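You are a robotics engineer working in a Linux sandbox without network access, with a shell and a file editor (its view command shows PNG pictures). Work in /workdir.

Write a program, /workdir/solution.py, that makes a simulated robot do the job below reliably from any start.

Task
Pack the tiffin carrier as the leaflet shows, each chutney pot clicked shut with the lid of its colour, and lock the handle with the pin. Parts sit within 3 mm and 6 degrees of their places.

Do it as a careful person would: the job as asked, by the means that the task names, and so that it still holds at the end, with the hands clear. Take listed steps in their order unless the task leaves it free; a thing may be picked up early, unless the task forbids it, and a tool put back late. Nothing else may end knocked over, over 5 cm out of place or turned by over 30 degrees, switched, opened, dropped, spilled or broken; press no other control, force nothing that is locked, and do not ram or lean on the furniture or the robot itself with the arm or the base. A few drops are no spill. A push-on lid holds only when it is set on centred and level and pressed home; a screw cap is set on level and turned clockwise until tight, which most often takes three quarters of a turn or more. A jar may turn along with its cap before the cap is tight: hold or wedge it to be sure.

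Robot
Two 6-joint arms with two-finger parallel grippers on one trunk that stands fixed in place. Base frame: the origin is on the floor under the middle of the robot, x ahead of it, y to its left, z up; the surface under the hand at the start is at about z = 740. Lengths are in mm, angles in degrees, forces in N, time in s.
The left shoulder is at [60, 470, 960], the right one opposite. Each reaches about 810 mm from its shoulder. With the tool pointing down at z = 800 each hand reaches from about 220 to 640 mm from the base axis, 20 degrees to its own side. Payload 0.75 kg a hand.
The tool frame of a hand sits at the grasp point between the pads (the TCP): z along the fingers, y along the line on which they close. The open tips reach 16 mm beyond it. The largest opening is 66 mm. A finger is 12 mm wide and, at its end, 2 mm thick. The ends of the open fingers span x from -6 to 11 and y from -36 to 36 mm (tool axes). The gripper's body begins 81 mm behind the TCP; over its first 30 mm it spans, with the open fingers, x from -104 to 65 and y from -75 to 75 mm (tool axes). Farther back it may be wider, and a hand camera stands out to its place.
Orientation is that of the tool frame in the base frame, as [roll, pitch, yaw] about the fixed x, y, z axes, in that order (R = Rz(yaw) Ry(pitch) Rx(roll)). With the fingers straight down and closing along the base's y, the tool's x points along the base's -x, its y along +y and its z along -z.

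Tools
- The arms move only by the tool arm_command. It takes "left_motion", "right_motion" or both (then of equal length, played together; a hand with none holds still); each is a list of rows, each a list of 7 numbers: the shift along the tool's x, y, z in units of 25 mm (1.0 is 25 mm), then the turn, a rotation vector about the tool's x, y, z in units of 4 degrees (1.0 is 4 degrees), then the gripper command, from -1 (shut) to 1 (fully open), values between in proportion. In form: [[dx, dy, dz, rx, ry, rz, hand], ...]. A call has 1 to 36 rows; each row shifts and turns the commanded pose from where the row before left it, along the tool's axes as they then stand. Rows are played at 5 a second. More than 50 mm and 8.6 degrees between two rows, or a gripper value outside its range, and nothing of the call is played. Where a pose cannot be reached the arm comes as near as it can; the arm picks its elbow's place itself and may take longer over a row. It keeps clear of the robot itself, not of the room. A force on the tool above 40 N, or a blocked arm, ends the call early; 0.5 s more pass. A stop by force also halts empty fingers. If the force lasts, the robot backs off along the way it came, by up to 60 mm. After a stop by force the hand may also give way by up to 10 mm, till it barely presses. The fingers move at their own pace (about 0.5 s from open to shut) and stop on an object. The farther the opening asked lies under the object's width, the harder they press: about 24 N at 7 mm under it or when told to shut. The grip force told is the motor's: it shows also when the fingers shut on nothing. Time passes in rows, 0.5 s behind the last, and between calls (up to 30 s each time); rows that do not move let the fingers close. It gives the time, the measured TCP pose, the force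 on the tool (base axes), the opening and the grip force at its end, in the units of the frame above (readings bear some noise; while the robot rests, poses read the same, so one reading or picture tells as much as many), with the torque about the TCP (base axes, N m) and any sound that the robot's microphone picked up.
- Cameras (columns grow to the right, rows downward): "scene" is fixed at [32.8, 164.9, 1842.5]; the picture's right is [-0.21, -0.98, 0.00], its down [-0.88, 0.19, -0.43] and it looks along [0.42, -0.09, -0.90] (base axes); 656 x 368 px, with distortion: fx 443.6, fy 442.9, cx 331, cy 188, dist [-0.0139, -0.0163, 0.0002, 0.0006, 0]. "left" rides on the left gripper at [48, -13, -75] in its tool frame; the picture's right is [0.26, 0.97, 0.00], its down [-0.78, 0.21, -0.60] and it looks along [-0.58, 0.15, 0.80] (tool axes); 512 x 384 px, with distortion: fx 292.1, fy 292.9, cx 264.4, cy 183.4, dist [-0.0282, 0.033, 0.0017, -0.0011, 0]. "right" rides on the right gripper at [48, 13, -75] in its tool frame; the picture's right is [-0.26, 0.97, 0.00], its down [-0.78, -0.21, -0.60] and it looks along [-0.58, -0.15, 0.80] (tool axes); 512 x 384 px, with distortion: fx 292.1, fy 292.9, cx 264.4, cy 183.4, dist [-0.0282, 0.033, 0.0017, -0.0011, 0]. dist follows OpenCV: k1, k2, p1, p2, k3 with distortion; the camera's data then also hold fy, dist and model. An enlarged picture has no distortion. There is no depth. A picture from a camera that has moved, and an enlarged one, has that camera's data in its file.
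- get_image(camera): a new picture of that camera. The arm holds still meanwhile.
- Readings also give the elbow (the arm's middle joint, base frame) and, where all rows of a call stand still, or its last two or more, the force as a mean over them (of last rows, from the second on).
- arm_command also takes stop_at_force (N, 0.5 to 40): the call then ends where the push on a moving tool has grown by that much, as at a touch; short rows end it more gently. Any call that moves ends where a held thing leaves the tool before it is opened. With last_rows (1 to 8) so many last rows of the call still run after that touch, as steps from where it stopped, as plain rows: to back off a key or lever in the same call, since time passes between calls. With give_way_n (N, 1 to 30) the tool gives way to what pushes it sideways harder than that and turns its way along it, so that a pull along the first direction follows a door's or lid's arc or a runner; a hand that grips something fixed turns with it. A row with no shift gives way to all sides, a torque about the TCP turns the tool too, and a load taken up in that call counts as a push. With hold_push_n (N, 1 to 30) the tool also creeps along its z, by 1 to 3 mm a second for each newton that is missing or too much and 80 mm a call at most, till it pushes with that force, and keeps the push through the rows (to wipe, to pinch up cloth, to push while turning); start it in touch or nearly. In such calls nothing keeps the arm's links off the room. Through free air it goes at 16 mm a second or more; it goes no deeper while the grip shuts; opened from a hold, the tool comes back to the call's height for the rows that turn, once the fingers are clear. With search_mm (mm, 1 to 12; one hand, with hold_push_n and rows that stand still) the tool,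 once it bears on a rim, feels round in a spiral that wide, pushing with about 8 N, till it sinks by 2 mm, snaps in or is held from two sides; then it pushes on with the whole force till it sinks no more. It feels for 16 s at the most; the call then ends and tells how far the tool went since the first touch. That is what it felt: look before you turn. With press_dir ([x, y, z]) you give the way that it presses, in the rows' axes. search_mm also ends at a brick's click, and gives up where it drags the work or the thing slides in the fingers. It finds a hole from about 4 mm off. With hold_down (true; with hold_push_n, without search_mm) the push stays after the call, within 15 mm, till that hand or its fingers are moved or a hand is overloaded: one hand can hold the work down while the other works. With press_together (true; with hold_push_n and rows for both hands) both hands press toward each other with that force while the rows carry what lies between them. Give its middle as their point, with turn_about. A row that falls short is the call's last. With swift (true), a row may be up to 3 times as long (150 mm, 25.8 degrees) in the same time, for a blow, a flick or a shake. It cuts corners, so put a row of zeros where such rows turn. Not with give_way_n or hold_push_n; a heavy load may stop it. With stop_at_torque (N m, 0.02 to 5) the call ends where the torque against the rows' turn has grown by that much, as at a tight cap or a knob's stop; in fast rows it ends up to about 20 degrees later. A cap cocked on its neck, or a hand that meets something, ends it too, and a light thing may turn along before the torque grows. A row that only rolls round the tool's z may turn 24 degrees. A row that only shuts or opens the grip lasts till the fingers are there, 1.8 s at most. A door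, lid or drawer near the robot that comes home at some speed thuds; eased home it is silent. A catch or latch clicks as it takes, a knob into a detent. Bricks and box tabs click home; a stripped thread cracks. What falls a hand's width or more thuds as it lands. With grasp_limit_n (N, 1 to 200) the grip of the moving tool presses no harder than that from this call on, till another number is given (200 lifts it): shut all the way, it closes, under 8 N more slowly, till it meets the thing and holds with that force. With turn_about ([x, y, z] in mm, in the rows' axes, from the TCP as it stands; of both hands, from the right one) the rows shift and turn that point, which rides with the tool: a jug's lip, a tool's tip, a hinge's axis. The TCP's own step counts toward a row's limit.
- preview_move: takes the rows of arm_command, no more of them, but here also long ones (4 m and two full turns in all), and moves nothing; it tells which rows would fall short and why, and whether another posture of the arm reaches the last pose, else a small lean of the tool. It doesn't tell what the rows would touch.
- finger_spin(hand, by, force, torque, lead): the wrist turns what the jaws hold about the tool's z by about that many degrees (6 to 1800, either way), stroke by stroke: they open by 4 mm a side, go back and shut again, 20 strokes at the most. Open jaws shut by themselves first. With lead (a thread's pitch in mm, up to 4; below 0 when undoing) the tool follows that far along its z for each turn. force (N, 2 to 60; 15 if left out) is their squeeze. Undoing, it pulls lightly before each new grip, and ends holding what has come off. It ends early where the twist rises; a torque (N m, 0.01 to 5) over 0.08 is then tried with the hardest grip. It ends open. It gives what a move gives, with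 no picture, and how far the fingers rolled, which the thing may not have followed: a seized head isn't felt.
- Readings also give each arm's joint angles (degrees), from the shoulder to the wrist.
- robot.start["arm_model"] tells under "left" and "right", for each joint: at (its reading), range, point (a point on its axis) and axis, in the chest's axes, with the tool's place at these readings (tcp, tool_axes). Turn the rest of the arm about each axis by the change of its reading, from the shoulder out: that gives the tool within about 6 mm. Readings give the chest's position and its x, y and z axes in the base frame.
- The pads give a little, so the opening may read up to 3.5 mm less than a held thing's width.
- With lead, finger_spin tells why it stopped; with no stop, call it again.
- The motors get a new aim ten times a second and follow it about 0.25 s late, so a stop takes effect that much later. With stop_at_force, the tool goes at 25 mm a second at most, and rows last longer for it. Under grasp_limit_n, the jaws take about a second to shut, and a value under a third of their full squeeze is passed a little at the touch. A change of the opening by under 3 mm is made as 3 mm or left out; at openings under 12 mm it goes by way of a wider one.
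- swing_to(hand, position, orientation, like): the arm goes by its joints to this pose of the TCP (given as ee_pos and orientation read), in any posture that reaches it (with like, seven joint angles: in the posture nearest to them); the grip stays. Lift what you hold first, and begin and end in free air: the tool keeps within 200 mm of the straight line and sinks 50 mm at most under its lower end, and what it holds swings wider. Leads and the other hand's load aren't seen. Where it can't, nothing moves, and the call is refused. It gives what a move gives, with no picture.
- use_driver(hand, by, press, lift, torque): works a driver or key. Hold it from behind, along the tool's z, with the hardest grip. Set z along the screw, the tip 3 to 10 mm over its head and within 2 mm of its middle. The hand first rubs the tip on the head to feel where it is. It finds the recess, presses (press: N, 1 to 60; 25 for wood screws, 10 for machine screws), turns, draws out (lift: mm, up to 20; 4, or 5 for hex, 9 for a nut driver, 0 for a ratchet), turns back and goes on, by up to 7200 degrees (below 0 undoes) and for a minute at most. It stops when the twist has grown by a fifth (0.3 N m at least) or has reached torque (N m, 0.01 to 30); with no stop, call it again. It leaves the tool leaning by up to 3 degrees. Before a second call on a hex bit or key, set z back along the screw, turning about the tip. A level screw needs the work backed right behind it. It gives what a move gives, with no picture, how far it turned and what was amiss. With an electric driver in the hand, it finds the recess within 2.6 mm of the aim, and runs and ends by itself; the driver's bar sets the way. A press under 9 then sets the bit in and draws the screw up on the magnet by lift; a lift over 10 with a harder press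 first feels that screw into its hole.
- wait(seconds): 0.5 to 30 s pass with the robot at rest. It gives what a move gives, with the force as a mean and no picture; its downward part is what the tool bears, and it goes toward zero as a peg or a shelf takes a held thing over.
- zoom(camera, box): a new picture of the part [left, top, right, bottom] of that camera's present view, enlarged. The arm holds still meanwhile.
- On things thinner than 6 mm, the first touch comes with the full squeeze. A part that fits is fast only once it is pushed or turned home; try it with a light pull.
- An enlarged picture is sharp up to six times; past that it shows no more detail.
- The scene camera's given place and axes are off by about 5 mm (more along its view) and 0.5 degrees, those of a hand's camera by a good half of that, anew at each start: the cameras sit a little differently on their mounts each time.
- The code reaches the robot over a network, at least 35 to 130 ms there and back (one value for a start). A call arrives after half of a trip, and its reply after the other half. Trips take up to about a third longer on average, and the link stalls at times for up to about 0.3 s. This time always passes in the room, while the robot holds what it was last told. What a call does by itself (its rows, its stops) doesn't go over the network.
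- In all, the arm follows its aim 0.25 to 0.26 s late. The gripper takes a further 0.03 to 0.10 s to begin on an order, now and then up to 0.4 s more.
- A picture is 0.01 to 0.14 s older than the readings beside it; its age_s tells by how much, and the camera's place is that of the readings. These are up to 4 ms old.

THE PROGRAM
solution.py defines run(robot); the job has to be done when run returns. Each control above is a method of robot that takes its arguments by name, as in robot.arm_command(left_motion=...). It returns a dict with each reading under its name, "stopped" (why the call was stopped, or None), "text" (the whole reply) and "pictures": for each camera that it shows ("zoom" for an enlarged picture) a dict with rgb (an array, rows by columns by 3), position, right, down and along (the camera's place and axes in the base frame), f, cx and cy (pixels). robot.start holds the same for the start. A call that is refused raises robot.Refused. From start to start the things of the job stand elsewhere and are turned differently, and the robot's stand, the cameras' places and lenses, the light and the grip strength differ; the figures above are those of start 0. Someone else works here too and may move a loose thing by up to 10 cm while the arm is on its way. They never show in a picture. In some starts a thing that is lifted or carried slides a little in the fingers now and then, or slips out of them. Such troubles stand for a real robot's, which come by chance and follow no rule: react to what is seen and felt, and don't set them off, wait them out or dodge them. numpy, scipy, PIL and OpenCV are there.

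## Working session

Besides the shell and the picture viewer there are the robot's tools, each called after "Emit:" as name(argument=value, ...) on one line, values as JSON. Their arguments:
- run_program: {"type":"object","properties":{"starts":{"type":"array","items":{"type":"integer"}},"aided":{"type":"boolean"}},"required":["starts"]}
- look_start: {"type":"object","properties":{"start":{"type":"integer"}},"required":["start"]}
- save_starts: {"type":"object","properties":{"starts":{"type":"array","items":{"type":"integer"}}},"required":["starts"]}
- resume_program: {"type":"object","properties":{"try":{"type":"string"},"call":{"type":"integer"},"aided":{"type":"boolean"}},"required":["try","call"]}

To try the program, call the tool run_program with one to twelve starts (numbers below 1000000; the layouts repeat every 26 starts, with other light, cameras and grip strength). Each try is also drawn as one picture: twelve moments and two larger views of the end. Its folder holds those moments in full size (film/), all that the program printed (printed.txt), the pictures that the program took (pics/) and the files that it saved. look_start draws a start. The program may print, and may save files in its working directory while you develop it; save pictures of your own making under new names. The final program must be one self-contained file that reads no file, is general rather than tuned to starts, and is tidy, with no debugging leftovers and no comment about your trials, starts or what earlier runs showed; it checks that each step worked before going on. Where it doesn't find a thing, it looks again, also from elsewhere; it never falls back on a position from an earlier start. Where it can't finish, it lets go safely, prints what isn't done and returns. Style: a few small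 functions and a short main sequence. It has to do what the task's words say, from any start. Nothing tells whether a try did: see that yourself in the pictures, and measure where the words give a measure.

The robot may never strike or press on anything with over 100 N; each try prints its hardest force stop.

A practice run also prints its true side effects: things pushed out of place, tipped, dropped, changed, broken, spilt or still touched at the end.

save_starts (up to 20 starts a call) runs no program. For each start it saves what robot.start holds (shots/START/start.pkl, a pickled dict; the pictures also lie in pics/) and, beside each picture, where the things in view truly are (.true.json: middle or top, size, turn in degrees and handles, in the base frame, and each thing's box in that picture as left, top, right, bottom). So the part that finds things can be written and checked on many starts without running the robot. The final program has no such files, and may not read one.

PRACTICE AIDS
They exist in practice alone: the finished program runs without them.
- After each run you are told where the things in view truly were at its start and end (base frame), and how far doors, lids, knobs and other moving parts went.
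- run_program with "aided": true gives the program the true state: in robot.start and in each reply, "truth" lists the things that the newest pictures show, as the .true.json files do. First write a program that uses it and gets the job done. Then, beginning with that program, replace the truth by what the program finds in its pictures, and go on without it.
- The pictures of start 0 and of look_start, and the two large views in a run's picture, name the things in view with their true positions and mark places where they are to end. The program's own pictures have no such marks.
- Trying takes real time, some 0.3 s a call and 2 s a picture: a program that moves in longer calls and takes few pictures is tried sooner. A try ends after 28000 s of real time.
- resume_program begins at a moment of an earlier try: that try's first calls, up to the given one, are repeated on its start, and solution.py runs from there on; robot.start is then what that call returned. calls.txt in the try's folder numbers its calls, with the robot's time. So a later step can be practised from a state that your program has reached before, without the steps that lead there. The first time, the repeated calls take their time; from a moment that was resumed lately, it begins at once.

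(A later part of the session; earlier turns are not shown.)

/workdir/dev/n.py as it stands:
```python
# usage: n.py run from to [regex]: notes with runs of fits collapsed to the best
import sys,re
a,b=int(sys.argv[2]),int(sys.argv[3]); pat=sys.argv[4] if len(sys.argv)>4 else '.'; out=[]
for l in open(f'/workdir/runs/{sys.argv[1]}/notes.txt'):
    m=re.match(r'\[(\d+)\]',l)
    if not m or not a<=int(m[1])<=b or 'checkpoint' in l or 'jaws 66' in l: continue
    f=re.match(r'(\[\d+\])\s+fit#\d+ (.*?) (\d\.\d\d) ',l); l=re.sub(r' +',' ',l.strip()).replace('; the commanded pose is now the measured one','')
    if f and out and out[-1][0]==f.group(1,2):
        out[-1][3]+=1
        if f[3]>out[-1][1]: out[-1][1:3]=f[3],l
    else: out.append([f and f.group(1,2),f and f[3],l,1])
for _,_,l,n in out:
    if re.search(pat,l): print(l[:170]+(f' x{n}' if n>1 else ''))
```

```bash
cd /workdir; for s in 1 3 4 5 10 11 12; do echo "== $s"; n=$(grep "PLAN pin" runs/025_start$s/notes.txt | head -1 | sed 's/\[\([0-9]*\)\].*/\1/'); python3 dev/n.py 025_start$s $n $((n+95)) "pin|tip|holes|jaws|PRINT" | cut -c1-135 | head -19; done
```

```text
== 1
[967] PLAN pin right 0.29 l15 t0 d0 [327.2 171.3 763.9] -> [513.8 189.4 899.6]
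[975] fit#610 pin 0.87 [-0.4 -0.3 -0.8] [ 0. 0. -0.1]
[978] fit#611 pin 0.83 [-0.4 -0.4 -0.2] [ 0. 0. -0.1]
[981] jaws 0.00 -> 16.50 F 32.90 miss [-0.9 -0.1 -0. ] [-0.6 0.3 -0. ]
[984] fit#612 pin hand 0.89 [ 0.3 -0.1 -0.4] [ 0.2 -0.1 0.2]
[987] fit#642 pin hand 0.62 [2.8 0.1 2.4] [1.1 1.2 0.9] x61
[988] fit#681 tip hand 0.37 [0. 0. 0.] [0. 0.3 0.1] x17
[992] fit#691 pin hand 0.87 [ 0.1 -0.1 -0.1] [0.1 0.8 0.2]
[993] fit#694 holes 0.61 [ 0.4 -0. -1.3] [-0. 0. 0.4] x5
[999] push_pin True calls 6 miss [-0.1 0.5 -0.8] tip [-0.3 0.5 -1.1]
[1006] push_pin True calls 4 miss [ 0.6 0.3 -0.5] tip [ 0.2 0.4 -0.4]
[1008] jaws 22.00 -> 21.60 F 0.10 miss [-0.2 0. -0.6] [-0.1 0. -0.3]
[1013] fit#698 pin 0.86 [ 0.5 1.9 -1. ] [ 0.1 -0.6 0.4]
[1013] SEEN pin [ 1.9 -0.4 -1. ] [ 0.1 -0.6 0.4] 0.86 misfit 0.80 in carrier [ 2.9 -0.5] []
== 3
[1412] PLAN pin right 0.22 l15 t0 d0 [290. 172.5 763.6] -> [486.9 182.6 899.8]
[1420] fit#749 pin 0.92 [-0. -0.5 -0. ] [-0. 0. -0.1]
[1423] fit#750 pin 0.88 [-0.2 -0.3 0.3] [-0. 0. -0.1]
[1428] jaws 0.00 -> 16.60 F 33.10 miss [-2.1 1.4 1.3] [-2. 1.5 1.7]
[1431] fit#751 pin hand 0.87 [ 0.5 -1.2 -0.5] [-1. 0.5 0.1]
[1434] fit#752 pin hand 0.64 [ 0.1 -0.1 -0.1] [ 0. -0. 0.2]
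[1435] fit#766 tip hand 0.50 [-0. -0. 0.] [ 0. -0.1 0.4] x17
[1440] fit#770 pin hand 0.69 [ 0.1 0.1 -0.1] [ 0. -3.2 -0.2]
[1441] fit#773 holes 0.75 [ 0.5 -0. 0.6] [-0. 0. -0.1] x5
[1447] push_pin True calls 6 miss [-0.3 0.7 -0.2] tip [-0.5 0.7 0. ]
[1455] push_pin True calls 5 miss [ 0.2 -0.4 0.8] tip [-0.1 -0.4 0.6]
[1457] jaws 22.00 -> 21.60 F 0.10 miss [ 0.4 0.7 -0.9] [ 0.1 0.7 -1.3]
[1462] fit#777 pin 0.78 [ 0.6 1.8 -0.8] [-0. -0.8 0. ]
[1462] SEEN pin [ 1.8 -0.6 -0.8] [-0. -0.8 0. ] 0.78 misfit 0.81 in carrier [ 2.8 -0.7] []
== 4
[1294] PLAN pin right 0.17 l15 t0 d0 [352.2 63. 763.9] -> [523.2 100.8 899.3]
[1302] fit#502 pin 0.92 [ 0.3 -0.4 -0.2] [-0. -0. -0.]
[1305] fit#503 pin 0.88 [-0.2 -0. 0.2] [ 0. 0. -0.1]
[1310] jaws 0.00 -> 16.40 F 27.00 miss [-0.5 0.2 0.8] [-0.3 0.1 0.8]
[1313] fit#504 pin hand 0.87 [ 0.9 0.1 -1.3] [-0.2 2.9 -0.2]
[1316] fit#505 pin hand 0.71 [ 0.1 0.1 -0.3] [-0.2 -0.6 -0.3]
[1317] fit#514 tip hand 0.47 [ 0. -0. 0.] [0. 0.1 0.1] x17
[1321] fit#523 pin hand 0.67 [ 0.3 -0. -0.3] [0.3 1.6 0.3]
[1322] fit#524 holes 0.66 [0.1 0. 0.3] [0. 0. 0.1] x5
[1328] push_pin False calls 6 miss [-7.5 14.1 2. ] tip [-8.9 14.2 5. ]
[1331] fit#529 pin hand 0.82 [ 0.4 0.2 -0.6] [-0. 0.6 -0.4]
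[1332] fit#538 tip hand 0.60 [-0. 0. 0.] [0. 0.2 0.2] x17
[1336] fit#547 pin hand 0.67 [-0.1 -0. 0. ] [ 0.1 -0.3 0.3]
[1337] fit#550 holes 0.82 [ 1.4 -0. 0.3] [-0. 0. 0.2] x5
[1340] push_pin False calls 3 miss [-4.9 7.8 0.3] tip [-5.8 7.9 1.6]
[1343] fit#553 pin hand 0.78 [ 0.2 -0. -0.4] [-0. 0.3 0.2]
[1344] fit#559 tip hand 0.60 [ 0. -0. 0.] [-0. 0.1 -0.3] x17
[1348] fit#571 pin hand 0.62 [-0.7 0.1 0.6] [-0.1 -0.7 -0.4]
[1349] fit#572 holes 0.81 [-0. 0. 0.2] [0. 0. 0.1] x5
== 5
[1065] PLAN pin right 0.16 l15 t0 d0 [311.2 127.6 763.8] -> [502.2 127.9 899.2]
[1074] fit#433 pin 0.84 [ 0.6 -0.4 -0.2] [ 0. 0. -0.]
[1077] fit#434 pin 0.87 [-0.2 -0.3 0.4] [-0. 0. 0.]
[1079] jaws 0.00 -> 16.60 F 33.30 miss [-1.3 0.2 -1.2] [-1.4 -0.2 -1.3]
[1082] fit#435 pin hand 0.88 [-0.2 -1. -1. ] [-0.4 0.5 -0.2]
[1085] fit#466 pin hand 0.80 [3.1 0.2 0.7] [ 2. -3.9 1. ] x61
[1086] fit#504 tip hand 0.60 [ 0. -0. -0.] [-0. -0. -0.2] x17
[1090] fit#514 pin hand 0.57 [-0.6 -0.3 0.1] [-0.5 -3.4 -0.2]
[1091] fit#515 holes 0.36 [-0.8 0.1 0.5] [0. 0. 0.1] x5
[1098] push_pin True calls 7 miss [-1.6 -0.7 -3. ] tip [-1.2 -0.8 -3.2]
[1110] push_pin True calls 9 miss [-4.9 2.6 -3.3] tip [-6.5 2.8 -3.7]
[1112] jaws 22.00 -> 21.60 F 0.00 miss [-7.3 3.7 -2.2] [-5. 1.4 -2.2]
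[1117] fit#521 pin 0.30 [-1.8 -0.6 -0.4] [-0. 0.6 1.2]
[1117] SEEN pin [-0. 0. 0.] [0. 0. 0.] 0.30 misfit 0.00 in carrier [ 1. -0.1] []
[1117] PRINT the pin is not to be seen in its place
[1128] fit#522 pin 0.31 [-0.9 0.4 4.2] [ 0.1 -6. -0.8]
== 10
[905] PLAN pin left 0.57 l0 t0 d0 [331. 249.3 764. ] -> [520.4 237.1 899.7]
[913] fit#722 pin 0.79 [-0.1 0. -0.4] [0. 0. 0.]
[917] fit#723 pin 0.74 [-0.3 -0.2 -0.4] [ 0. -0. 0.1]
[919] jaws 0.00 -> 16.80 F 28.70 miss [-0.9 0.5 -1.5] [-1.3 -0. -1.4]
[922] fit#724 pin hand 0.85 [-0.4 -1. -0.4] [-0.6 -0. -0.5]
[925] fit#780 pin hand 0.79 [-3.9 -0.4 -2.6] [-2.2 -3.9 -2.7] x61
[926] fit#790 tip hand 0.31 [-0. 0. 0.] [-0. 0.2 0.5] x17
[926] PRINT the pin cannot be set down as it is held
[930] fit#803 pin hand 0.74 [-0.6 0.2 0. ] [ 0.4 -2. 0.5]
[932] jaws 22.00 -> 21.70 F 0.10 miss [-0.6 1. -0.5] [-0.4 0.4 -0.1]
[943] FOUND pin [340.5 247.8 763.4] []
[952] PLAN pin left 0.57 l0 t0 d0 [340.5 247.8 763.4] -> [519.6 237.3 899.6]
[959] fit#806 pin 0.80 [-0.4 0.4 -0.4] [0. 0. 0.1]
[962] fit#807 pin 0.83 [-0. -0. -0.3] [0. 0. 0.]
[964] jaws 0.00 -> 16.80 F 28.50 miss [-0.1 0.4 -0.1] [-0.3 0.2 -0.2]
[967] fit#808 pin hand 0.86 [ 0. -0.2 -1. ] [-0.1 -0.1 0.1]
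[970] fit#809 pin hand 0.70 [ 0.3 -0.1 -0.4] [-0.2 0.9 -0.1]
[971] fit#818 tip hand 0.77 [ 0. -0. 0.] [ 0. -0. -0.1] x17
[975] fit#827 pin hand 0.73 [ 0.1 -0.1 -0.2] [-0.1 0.1 0. ]
== 11
[1083] PLAN pin right 0.18 l15 t0 d0 [373. 128.5 763.8] -> [544.8 152.2 899.6]
[1092] fit#497 pin 0.88 [ 0. -0.2 0. ] [ 0. 0. -0.1]
[1095] fit#498 pin 0.84 [-0.4 -0.3 -0.1] [-0. -0. 0.]
[1098] jaws 0.00 -> 16.60 F 32.70 miss [-0.3 -0.5 -0.6] [-0.6 -0.8 -0.8]
[1101] fit#499 pin hand 0.92 [ 0.1 -0.4 -0.4] [-0. 0.1 -0. ]
[1104] fit#539 pin hand 0.71 [-3. -0.6 -2.1] [1.7 1.3 1.4] x61
[1105] fit#571 tip hand 0.59 [ 0. 0. -0.] [-0. 0.2 0.2] x17
[1109] fit#625 pin hand 0.70 [-1.4 0.9 1.3] [-0.1 2.7 -1. ] x61
[1110] fit#639 holes 0.38 [ 0.1 -0. 0.2] [-0. -0. -0.3] x5
[1119] push_pin True calls 9 miss [-0.7 0.4 -1.3] tip [-0.7 0.4 -1.5]
[1131] push_pin True calls 9 miss [ 1.3 0.2 -0.4] tip [1.8 0.2 0.2]
[1133] jaws 22.00 -> 21.80 F 0.00 miss [0.7 0.7 1.7] [-4.7 4.7 0.5]
[1138] fit#645 pin 0.26 [-0.6 6.3 0.1] [0. 0.9 0.2]
[1138] SEEN pin [0. 0. 0.] [0. 0. 0.] 0.26 misfit 0.00 in carrier [ 1.1 -0.3] []
[1138] PRINT the pin is not to be seen in its place
[1149] fit#646 pin 0.34 [-1.9 4.5 -0.9] [-0.1 2.9 0.3]
[1149] FOUND pin [603.3 706.6 764.9] []
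[1158] PRINT no grip reaches the pin
[1168] FOUND pin [608.4 733.9 757.1] []
== 12
[1063] PLAN pin right 0.19 l15 t0 d0 [360.8 120.7 764.6] -> [538.3 135.8 899. ]
[1072] fit#635 pin 0.89 [ 0. 0. -0.4] [-0. -0. -0.1]
[1076] fit#636 pin 0.87 [ 0. 0.1 -0.2] [-0. -0. -0.1]
[1078] jaws 0.00 -> 16.60 F 24.60 miss [-1.6 0.7 -1.2] [-0.9 -0.8 -1.4]
[1081] fit#637 pin hand 0.90 [ 0.4 -0.8 -0.7] [-0.4 0.1 -0.2]
[1084] fit#638 pin hand 0.67 [ 0.2 -0. -0.2] [0.2 1.2 0.2]
[1085] fit#654 tip hand 0.39 [ 0. -0. -0.] [-0. 0. 0.2] x17
[1089] fit#656 pin hand 0.79 [-0.1 -0.1 0.1] [-0.1 0.2 0. ]
[1090] fit#657 holes 0.71 [-0.6 0.1 0.7] [ 0. -0. 0.3] x5
[1097] push_pin True calls 7 miss [ 0.1 -0.7 0.2] tip [ 0.4 -0.7 0.2]
[1106] push_pin True calls 6 miss [-0.1 -0.1 -0.9] tip [ 0.5 -0.1 -1. ]
[1108] jaws 22.00 -> 21.60 F 0.00 miss [0.4 0.3 0.2] [0.4 0.5 0.2]
[1113] fit#663 pin 0.75 [-0.2 1. -1.1] [-0. -0.8 -0.5]
[1113] SEEN pin [ 1.1 0.2 -1.1] [-0. -0.8 -0.5] 0.75 misfit 0.45 in carrier [2.1 0.1] []
```

```bash
cd /workdir && wc -l src/*.py && cat src/a_geo.py src/b_arm.py src/c_view.py
```

```text
  105 src/a_geo.py
  190 src/b_arm.py
  107 src/c_view.py
  139 src/d_shapes.py
  156 src/e_fit.py
  147 src/f_world.py
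  300 src/g_plan.py
  192 src/h_look.py
  232 src/i_hand.py
  173 src/j_job.py
 1741 total
"""Packs the tiffin carrier as its leaflet shows and locks the handle with the pin.

Both arms first calibrate themselves on their own pictures. Every part is then found by fitting
its outline, taken with a grip planned for clearance, measured in the hand, set down and checked.
Lengths are in mm; a pose is a 4 x 4 matrix in the base frame.
"""
import copy
import functools
import itertools
import re

import cv2
import numpy as np
from scipy import ndimage
from scipy.optimize import linear_sum_assignment
from scipy.spatial import ConvexHull, cKDTree
from scipy.spatial.transform import Rotation

X, Y, Z = np.eye(3)
TABLE = 740.0


class Trouble(Exception):
    """A step went wrong in a way that another attempt may mend."""


# ---------------------------------------------------------------- geometry

def unit(v):
    v = np.asarray(v, float)
    return v / (np.linalg.norm(v, axis=-1, keepdims=True) + 1e-12)


def shift(p):
    T = np.eye(4)
    T[:3, 3] = p
    return T


def turn(degrees):
    """The pose that turns by a rotation vector."""
    T = np.eye(4)
    T[:3, :3] = cv2.Rodrigues(np.radians(np.asarray(degrees, float)))[0]
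    return T


def frame(p, z, x):
    """The pose at p with this z axis and its x axis as near to x as can be."""
    z = unit(z)
    y = unit(np.cross(z, x))
    T = shift(p)
    T[:3, :3] = np.column_stack([np.cross(y, z), y, z])
    return T


def inv(T):
    return np.linalg.inv(T)


def carry(T, points):
    return np.asarray(points, float) @ T[:3, :3].T + T[:3, 3]


def twist(T):
    """The rotation vector of a pose, in degrees."""
    return np.degrees(cv2.Rodrigues(np.ascontiguousarray(T[:3, :3]))[0].ravel())


def yaw_of(T):
    return np.degrees(np.arctan2(T[1, 0], T[0, 0]))


def upright(p, yaw=0.0):
    return shift(p) @ turn(Z * yaw)


def spun(T, degrees):
    """The pose turned about its own origin, by a rotation vector in the base's axes."""
    return shift(T[:3, 3]) @ turn(degrees) @ shift(-T[:3, 3]) @ T


def blend(A, B, k):
    T = A @ turn(k * twist(inv(A) @ B))
    T[:3, 3] = A[:3, 3] + k * (B[:3, 3] - A[:3, 3])
    return T


def between(A, B, mm, degrees):
    """Poses on the straight way from A to B, B included, in steps no longer than given."""
    n = int(max(np.linalg.norm(B[:3, 3] - A[:3, 3]) / mm, np.linalg.norm(twist(inv(A) @ B)) / degrees)) + 1
    return [blend(A, B, k / n) for k in range(1, n + 1)]


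def solve(residuals, x, sigma, scales, trust=0.25):
    """Robust Gauss-Newton steps from x, one for each scale, with a prior of this sigma about zero."""
    free = np.flatnonzero(sigma)
    x = np.array(x, float)
    for scale in scales:
        r = residuals(x)
        J = np.array([residuals(x + 1e-3 * step) - r for step in np.diag(sigma)[free]]).T * 1e3
        w = trust / (scale * (1 + (r / scale) ** 2)) ** 2
        H = J.T @ (J * w[:, None]) + np.eye(len(free))
        x[free] -= sigma[free] * np.linalg.solve(H, J.T @ (w * r) + x[free] / sigma[free])
    return x


# ---------------------------------------------------------------- arms

UPPER_ARM, FOREARM, HAND = np.array([59.55, 0.0, 300.0]), 300.0, 199.7
JOINT_LOW = np.array([-120.0, -80.0, 24.0, -125.0, 11.0, -168.0])
JOINT_HIGH = np.array([120.0, 68.5, 168.0, 125.0, 121.0, 168.0])
SPARE = np.array([1, 0.2, 1, 1, 1, 1])
DITHER = np.array([0.5, 1.2, -0.7, 0.7, 0.7, 0.7])
FADING = np.vstack([np.linspace([1.4] * 6, [0.4, 0.4, 0.1, 0.4, 0.4, 1], 14), np.linspace(1.0, 0.5, 5)[:, None] * np.eye(6)[5]])
FRICTION = np.array([0.1, 0.85, 0.35, 0.2, 0.3, 0.2])
STIFFNESS = np.array([1.2, 4.3, 3.5, 0.45, 1.0, 0.1])
FLEX = 0.2
WIDEST = 66.0
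PICTURE, FOCAL = np.array([512, 384]), 292.0


def forward(q):
    """The tool's pose relative to the shoulder at these joint angles."""
    return (turn(Z * q[0]) @ turn(Y * q[1]) @ shift(UPPER_ARM) @ turn(Y * q[2]) @ shift(Z * FOREARM)
            @ turn(Z * q[3]) @ turn(Y * q[4]) @ turn(Z * q[5]) @ shift(Z * HAND))


def inverse(T):
    """The elbow-up joint angles for a tool pose relative to the shoulder; NaN where out of reach."""
    w = T[:3, 3] - HAND * T[:3, 2]
    upper, crank = np.linalg.norm(UPPER_ARM), np.arctan2(UPPER_ARM[0], UPPER_ARM[2])
    cos = (w @ w - upper ** 2 - FOREARM ** 2) / (2 * upper * FOREARM)
    if abs(cos) > 1:
        return np.full(6, np.nan)
    bend = np.arccos(cos)
    lift = np.arctan2(np.hypot(w[0], w[1]), w[2]) - np.arctan2(FOREARM * np.sin(bend), upper + FOREARM * cos)
    q = np.degrees([np.arctan2(w[1], w[0]), lift - crank, bend + crank])
    M = (turn(Z * q[0]) @ turn(Y * (q[1] + q[2]))).T @ T
    wrist = [np.arctan2(M[1, 2], M[0, 2]), np.arccos(np.clip(M[2, 2], -1, 1)), np.arctan2(M[2, 1], -M[2, 0])]
    return np.r_[q, np.degrees(wrist)]


def sag(q):
    """By how much gravity bends each soft joint beyond its command; FLEX times that more goes unread."""
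    upper, fore = np.sin(np.radians([q[1] + 11, q[1] + q[2]]))
    return np.array([0.0, 0.7 * upper + 0.7 * fore, 0.45 * fore, 0.0, 0.0, 0.0])


class Arm:
    """One arm with its calibration: joint offsets, camera mount, shoulder pose and focal length."""

    SIGMA = np.array([1, .7, .7, 2.5, 2.5, 2.5, .4, .4, .4, 3, 3, 4, .5, .5, 4, 4, 3, .003])

    def __init__(self, robot, name):
        self.robot, self.name = robot, name
        self.side = 1.0 if name == "left" else -1.0
        self.shoulder = np.array([60.0, 470.0 * self.side, 960.0])
        self.mount = frame([48, -13 * self.side, -75], [-0.58, 0.155 * self.side, 0.80], [0.259 * self.side, 0.966, 0])
        self.calibration, self.snapped = np.zeros(len(self.SIGMA)), False
        self.read(robot.start)
        self.wish, self.command, self.bias = self.q.copy(), self.q - sag(self.q), np.zeros(6)
        self.jaws, self.way, self.load, self.plan, self.hold = WIDEST, [], None, None, None

    def read(self, reply):
        T = shift(reply[self.name + "_ee_pos"] - self.shoulder)
        T[:3, :3] = Rotation.from_euler("xyz", reply[self.name + "_orientation"], degrees=True).as_matrix()
        self.q, self.opening, self.reply = inverse(T), reply[self.name + "_opening"], reply
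        self.snapped |= bool(re.search("heard.*(snap|click)", reply["text"]))

    def base(self):
        return shift(self.shoulder + self.calibration[14:17]) @ turn([*self.calibration[12:14], 0])

    def tool(self, q=None):
        """Where the tool truly is at these joint readings, by default the present ones."""
        q = self.q if q is None else q
        return self.base() @ forward(q + self.calibration[:6] + FLEX * sag(q))

    def lens(self):
        """The camera's pose in the tool's frame."""
        return shift(self.calibration[9:12]) @ self.mount @ turn(self.calibration[6:9])

    def joints(self, T, spare=0.0):
        """The joint readings at which the tool is truly at T, or None if it cannot get there."""
        q = inverse(inv(self.base()) @ T) - self.calibration[:6]
        q -= FLEX * sag(q)
        return q if np.all((q > JOINT_LOW + spare * SPARE) & (q < JOINT_HIGH - spare * SPARE)) else None

    def toward(self, T):
        """The joint readings for T, or, where that is just out of reach, for T leaning a little outward."""
        axis = unit(np.cross(T[:3, 2], T[:3, 3] - self.shoulder))
        for degrees in np.arange(0, 5, 0.25):
            if (q := self.joints(spun(T, degrees * axis), -1.0)) is not None:
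                return q
        raise Trouble(f"the {self.name} arm cannot reach")

    def pressing(self, q, newtons):
        """The joint readings to aim at, so that a tool that is held up at q presses straight down."""
        levers = np.array([(forward(q + step) - forward(q))[2, 3] for step in np.eye(6)]) / np.radians(1000)
        return q - newtons * levers / STIFFNESS

    def mirrored(self, q):
        return np.array(q, float) * [self.side, 1, 1, self.side, 1, self.side]

    def send(self, commands, **options):
        """Plays these joint commands as rows; a call that ends early raises Trouble."""
        for start in range(0, len(commands), 36):
            part = list(np.minimum(commands[start:start + 36], JOINT_HIGH + 6 * SPARE))
            poses = [forward(q) for q in [self.command] + part]
            steps = [inv(A) @ B for A, B in zip(poses, poses[1:])]
            rows = [[*map(float, S[:3, 3] / 25), *map(float, twist(S) / 4), 2 * self.jaws / WIDEST - 1] for S in steps]
            try:
                self.read(self.robot.arm_command(**{self.name + "_motion": rows}, **options))
                self.command, why = part[-1], self.reply["stopped"]
            except self.robot.Refused as refusal:
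                why = refusal
            if why is not None:
                self.command, self.wish = self.q - sag(self.q), self.q.copy()
                self.resync()
                raise Trouble(f"the {self.name} arm stopped: {why}")

    def resync(self):
        """Sets the robot's commanded pose anew, so that it and the one kept here agree."""
        T = forward(self.command)
        like = np.insert(self.mirrored(self.command) * [-1, 1, 1, -1, 1, -1], 2, 0.0)
        try:
            self.read(self.robot.swing_to(
                hand=self.name, position=(T[:3, 3] + self.shoulder).tolist(), like=like.tolist(),
                orientation=Rotation.from_matrix(T[:3, :3]).as_euler("xyz", degrees=True).tolist()))
        except self.robot.Refused:
            pass

    def follow(self, path, dither=0.0):
        """Passes through these joint readings, a row each. Dither frees the joints from their friction."""
        shakes = DITHER * dither * (-1.0) ** np.arange(len(path))[:, None]
        pushes = FRICTION * np.clip(np.diff([self.wish, *path], axis=0) / 0.1, -1, 1) * (0.4 if np.any(dither) else 1.0)
        extras = [*(pushes + shakes), 0 if np.any(dither) else pushes[-1], 0]
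        self.wish = path[-1]
        self.send([q - sag(q) + self.bias + extra for q, extra in zip([*path, path[-1], path[-1]], extras)])

    def travel(self, *stops, mm=32.0):
        """Moves by the joints through these readings, gently at both ends."""
        fine = np.vstack([np.linspace(a, b, int(abs(a - b).max() / 3) + 2) for a, b in zip([self.wish, *stops], stops)])
        steps = [inv(forward(a)) @ forward(b) for a, b in zip(fine, fine[1:])]
        run = np.r_[0, np.cumsum([max(np.linalg.norm(S[:3, 3]) / mm, np.linalg.norm(twist(S)) / 6.5) for S in steps])]
        n = int(run[-1]) + 3
        at = np.cumsum(np.minimum(np.minimum(np.arange(1, n + 1), np.arange(n, 0, -1)), 2.5))
        self.follow(list(np.column_stack([np.interp(at / at[-1] * run[-1], run, angles) for angles in fine.T])))

    def line(self, *stops, mm=10.0, dither=1.0):
        """Moves the tool straight through these poses; with dither it ends by letting that die away."""
        path = [self.toward(P) for A, B in zip([self.tool(self.wish), *stops], stops) for P in between(A, B, mm, 3.0)]
        if abs(np.diff([self.wish] + path, axis=0)).max() > 30:
            raise Trouble(f"the {self.name} arm cannot go straight there")
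        fading = FADING if dither else FADING[:0]
        self.follow(path + [path[-1]] * len(fading), dither * np.vstack([np.ones((len(path), 6)), fading]))

    def miss(self, point=0 * Z):
        """From where this point of the tool is to where it should be."""
        return carry(self.tool(self.wish), point) - carry(self.tool(), point)

    def settle(self, T, within=0.7, height=2.5, point=0 * Z):
        """Brings the tool to T in free air, its point this near across and in height, and learns the joints' bias."""
        least = np.inf
        for attempt in range(8):
            self.line(T)
            least = min(least, np.linalg.norm(self.miss()))
            if np.linalg.norm(self.miss(point) / [within, within, height]) < 1 + 0.1 * attempt:
                return
            if least > 7 and attempt >= 2:
                self.bias = np.zeros(6)
                raise Trouble(f"something is in the {self.name} hand's way")
            self.bias = np.clip(self.bias + np.clip(self.wish - self.q, -0.6, 0.6) / (2 + attempt / 2), -1, 1)

    def press(self, newtons):
        """Pushes straight down on what the tool touches, and eases off again."""
        shares = (0.1, 0.2, 0.4, 0.6, 0.8, 0.9, 1, 1, 1, 0.6, 0.3, 0)
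        self.send([self.pressing(self.q, k * newtons) - sag(self.q) + self.bias for k in shares])
        self.wish = self.q.copy()

    def holding(self):
        return self.load is not None and self.opening > 0.5 * self.plan.grip.width

    def set_jaws(self, opening, force=200.0):
        self.jaws = float(np.clip(opening, 0, WIDEST))
        self.send([self.command] * 2, grasp_limit_n=force)

    def look(self, point=None, radius=0.0):
        """The camera's view; given a point, an enlarged view of what lies within this radius of it."""
        centre = half = PICTURE / 2
        if point is not None:
            *across, depth = carry(inv(self.tool() @ self.lens()), point)
            half = half * np.clip(FOCAL * radius / depth / half[1], 0.25, 1)
            centre = np.clip(centre + FOCAL * np.array(across) / depth, half, PICTURE - half)
        reply = self.robot.zoom(camera=self.name, box=[int(round(edge)) for edge in (*(centre - half), *(centre + half))])
        return View(self, reply["pictures"]["zoom"])

# ---------------------------------------------------------------- pictures

def finger_corners(opening):
    """The corners of each finger's hull, in the tool's frame."""
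    rings = [(16.5, -4.5, 8.5, 0, 2), (-29, -22, 23, 4, 22), (-47, -28, 28, 7, 27), (-57, -22, 22, 8, 27)]
    return [np.array([[x, side * (opening / 2 + y), z] for z, x0, x1, y0, y1 in rings for x in (x0, x1) for y in (y0, y1)])
            for side in (1, -1)]


class View:
    """A picture of a hand camera, with the arm's readings at that moment."""

    def __init__(self, arm, picture):
        self.arm, self.q, self.rgb = arm, arm.q.copy(), picture["rgb"]
        self.f, self.centre = picture["f"], np.array([picture["cx"], picture["cy"]])
        self.smooth = cv2.GaussianBlur(self.rgb.astype(np.float32), (0, 0), 0.7)
        self.clear = np.ones(self.rgb.shape[:2], np.float32)
        self.place()
        for corners in finger_corners(arm.opening):
            self.cover(carry(arm.tool(), corners), 1.5)

    def place(self):
        """Works out where the camera was, by the arm's present calibration."""
        self.pose = self.arm.tool(self.q) @ self.arm.lens()
        self.eye, self.focal = self.pose[:3, 3], self.f * (1 + self.arm.calibration[17])

    def project(self, points):
        P = (points - self.eye) @ self.pose[:3, :3]
        return self.centre + self.focal * P[..., :2] / np.maximum(P[..., 2:], 3.0)

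    def pixel(self, point):
        """The size of a pixel at this point."""
        return max((point - self.eye) @ self.pose[:3, 2], 3.0) / self.focal

    def shadow(self, points, margin):
        """1 in the part of the picture that a convex body takes up, 0 elsewhere."""
        pad = margin * np.vstack([np.eye(3), -np.eye(3)])
        hull = cv2.convexHull(self.project((points[:, None] + pad).reshape(-1, 3)).astype(np.int32))
        return cv2.fillConvexPoly(np.zeros_like(self.clear), hull, 1.0)

    def cover(self, points, margin):
        self.clear = self.clear * (1 - self.shadow(points, margin))

    def through(self, points):
        """The view through an opening with these corners."""
        view = copy.copy(self)
        view.clear = self.clear * self.shadow(points, 0.0)
        return view

    def sample(self, uv):
        """Colours at these pixels, and whether each is in the picture and not hidden."""
        flat = uv.reshape(-1, uv.shape[-2], 2).astype(np.float32)
        colours, clear = (cv2.remap(image, flat, None, cv2.INTER_LINEAR) for image in (self.smooth, self.clear))
        return colours.reshape(uv.shape[:-1] + (3,)), clear.reshape(uv.shape[:-1]) > 0.99


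def match_features(views):
    """Pairs of like features in two views: both views' numbers and both normalised image points."""
    sift = cv2.SIFT_create(900, contrastThreshold=0.015, enable_precise_upscale=True)
    found, pairs = [], []
    for view in views:
        mask = cv2.erode(view.clear, np.ones((15, 15))).astype(np.uint8)
        keys, marks = sift.detectAndCompute(cv2.cvtColor(view.rgb, cv2.COLOR_RGB2GRAY), mask)
        if len(keys) > 5:
            rays = (np.array([key.pt for key in keys]) - view.centre) / view.f
            found.append((views.index(view), rays, np.sqrt(marks / marks.sum(1, keepdims=True))))
    for (i, rays_i, marks_i), (j, rays_j, marks_j) in itertools.combinations(found, 2):
        cost = 1 - marks_i @ marks_j.T
        best, two = cost.argmin(1), np.partition(cost, 1, axis=1)
        good = (two[:, 0] < 0.55 * two[:, 1]) & (cost.argmin(0)[best] == np.arange(len(best)))
        if good.sum() >= 5:
            pairs.append(np.column_stack([np.tile([i, j], (good.sum(), 1)), rays_i[good], rays_j[best[good]]]))
    return np.vstack(pairs)


def feature_rays(views, pairs):
    """For both ends of each pair: the camera's rotation, its place and the ray to the feature."""
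    poses, zooms = np.array([view.pose for view in views]), np.array([view.focal / view.f for view in views])
    for end in (0, 1):
        k = pairs[:, end].astype(int)
        rays = np.column_stack([pairs[:, 2 + 2 * end:4 + 2 * end] / zooms[k, None], np.ones(len(k))])
        yield poses[k, :3, :3], poses[k, :3, 3], np.einsum("nij,nj->ni", poses[k, :3, :3], rays)


def epipolar_misses(views, pairs):
    """By how many pixels the two rays of each pair miss each other."""
    (Ra, pa, a), (Rb, pb, b) = feature_rays(views, pairs)
    na, nb = np.cross(pb - pa, a), np.cross(pb - pa, b)
    slopes = np.hstack([np.einsum("nji,nj->ni", Rb, na)[:, :2], np.einsum("nji,nj->ni", Ra, nb)[:, :2]])
    return views[0].f * np.sum(na * b, 1) / np.linalg.norm(slopes, axis=1)


def calibrate(arms, views, misses, scales, more=()):
    """Fits both arms' calibrations, and more unknowns of these sigmas, so that misses(unknowns) vanish."""
    def residuals(x):
        for arm, c in zip(arms, x[:36].reshape(2, 18)):
            arm.calibration = c.copy()
        for view in views:
            view.place()
        return misses(x[36:])

    start = np.concatenate([arm.calibration for arm in arms] + [np.zeros(len(more))])
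    x = solve(residuals, start, np.r_[Arm.SIGMA, Arm.SIGMA, more], scales)
    residuals(x)
    return x[36:]
```

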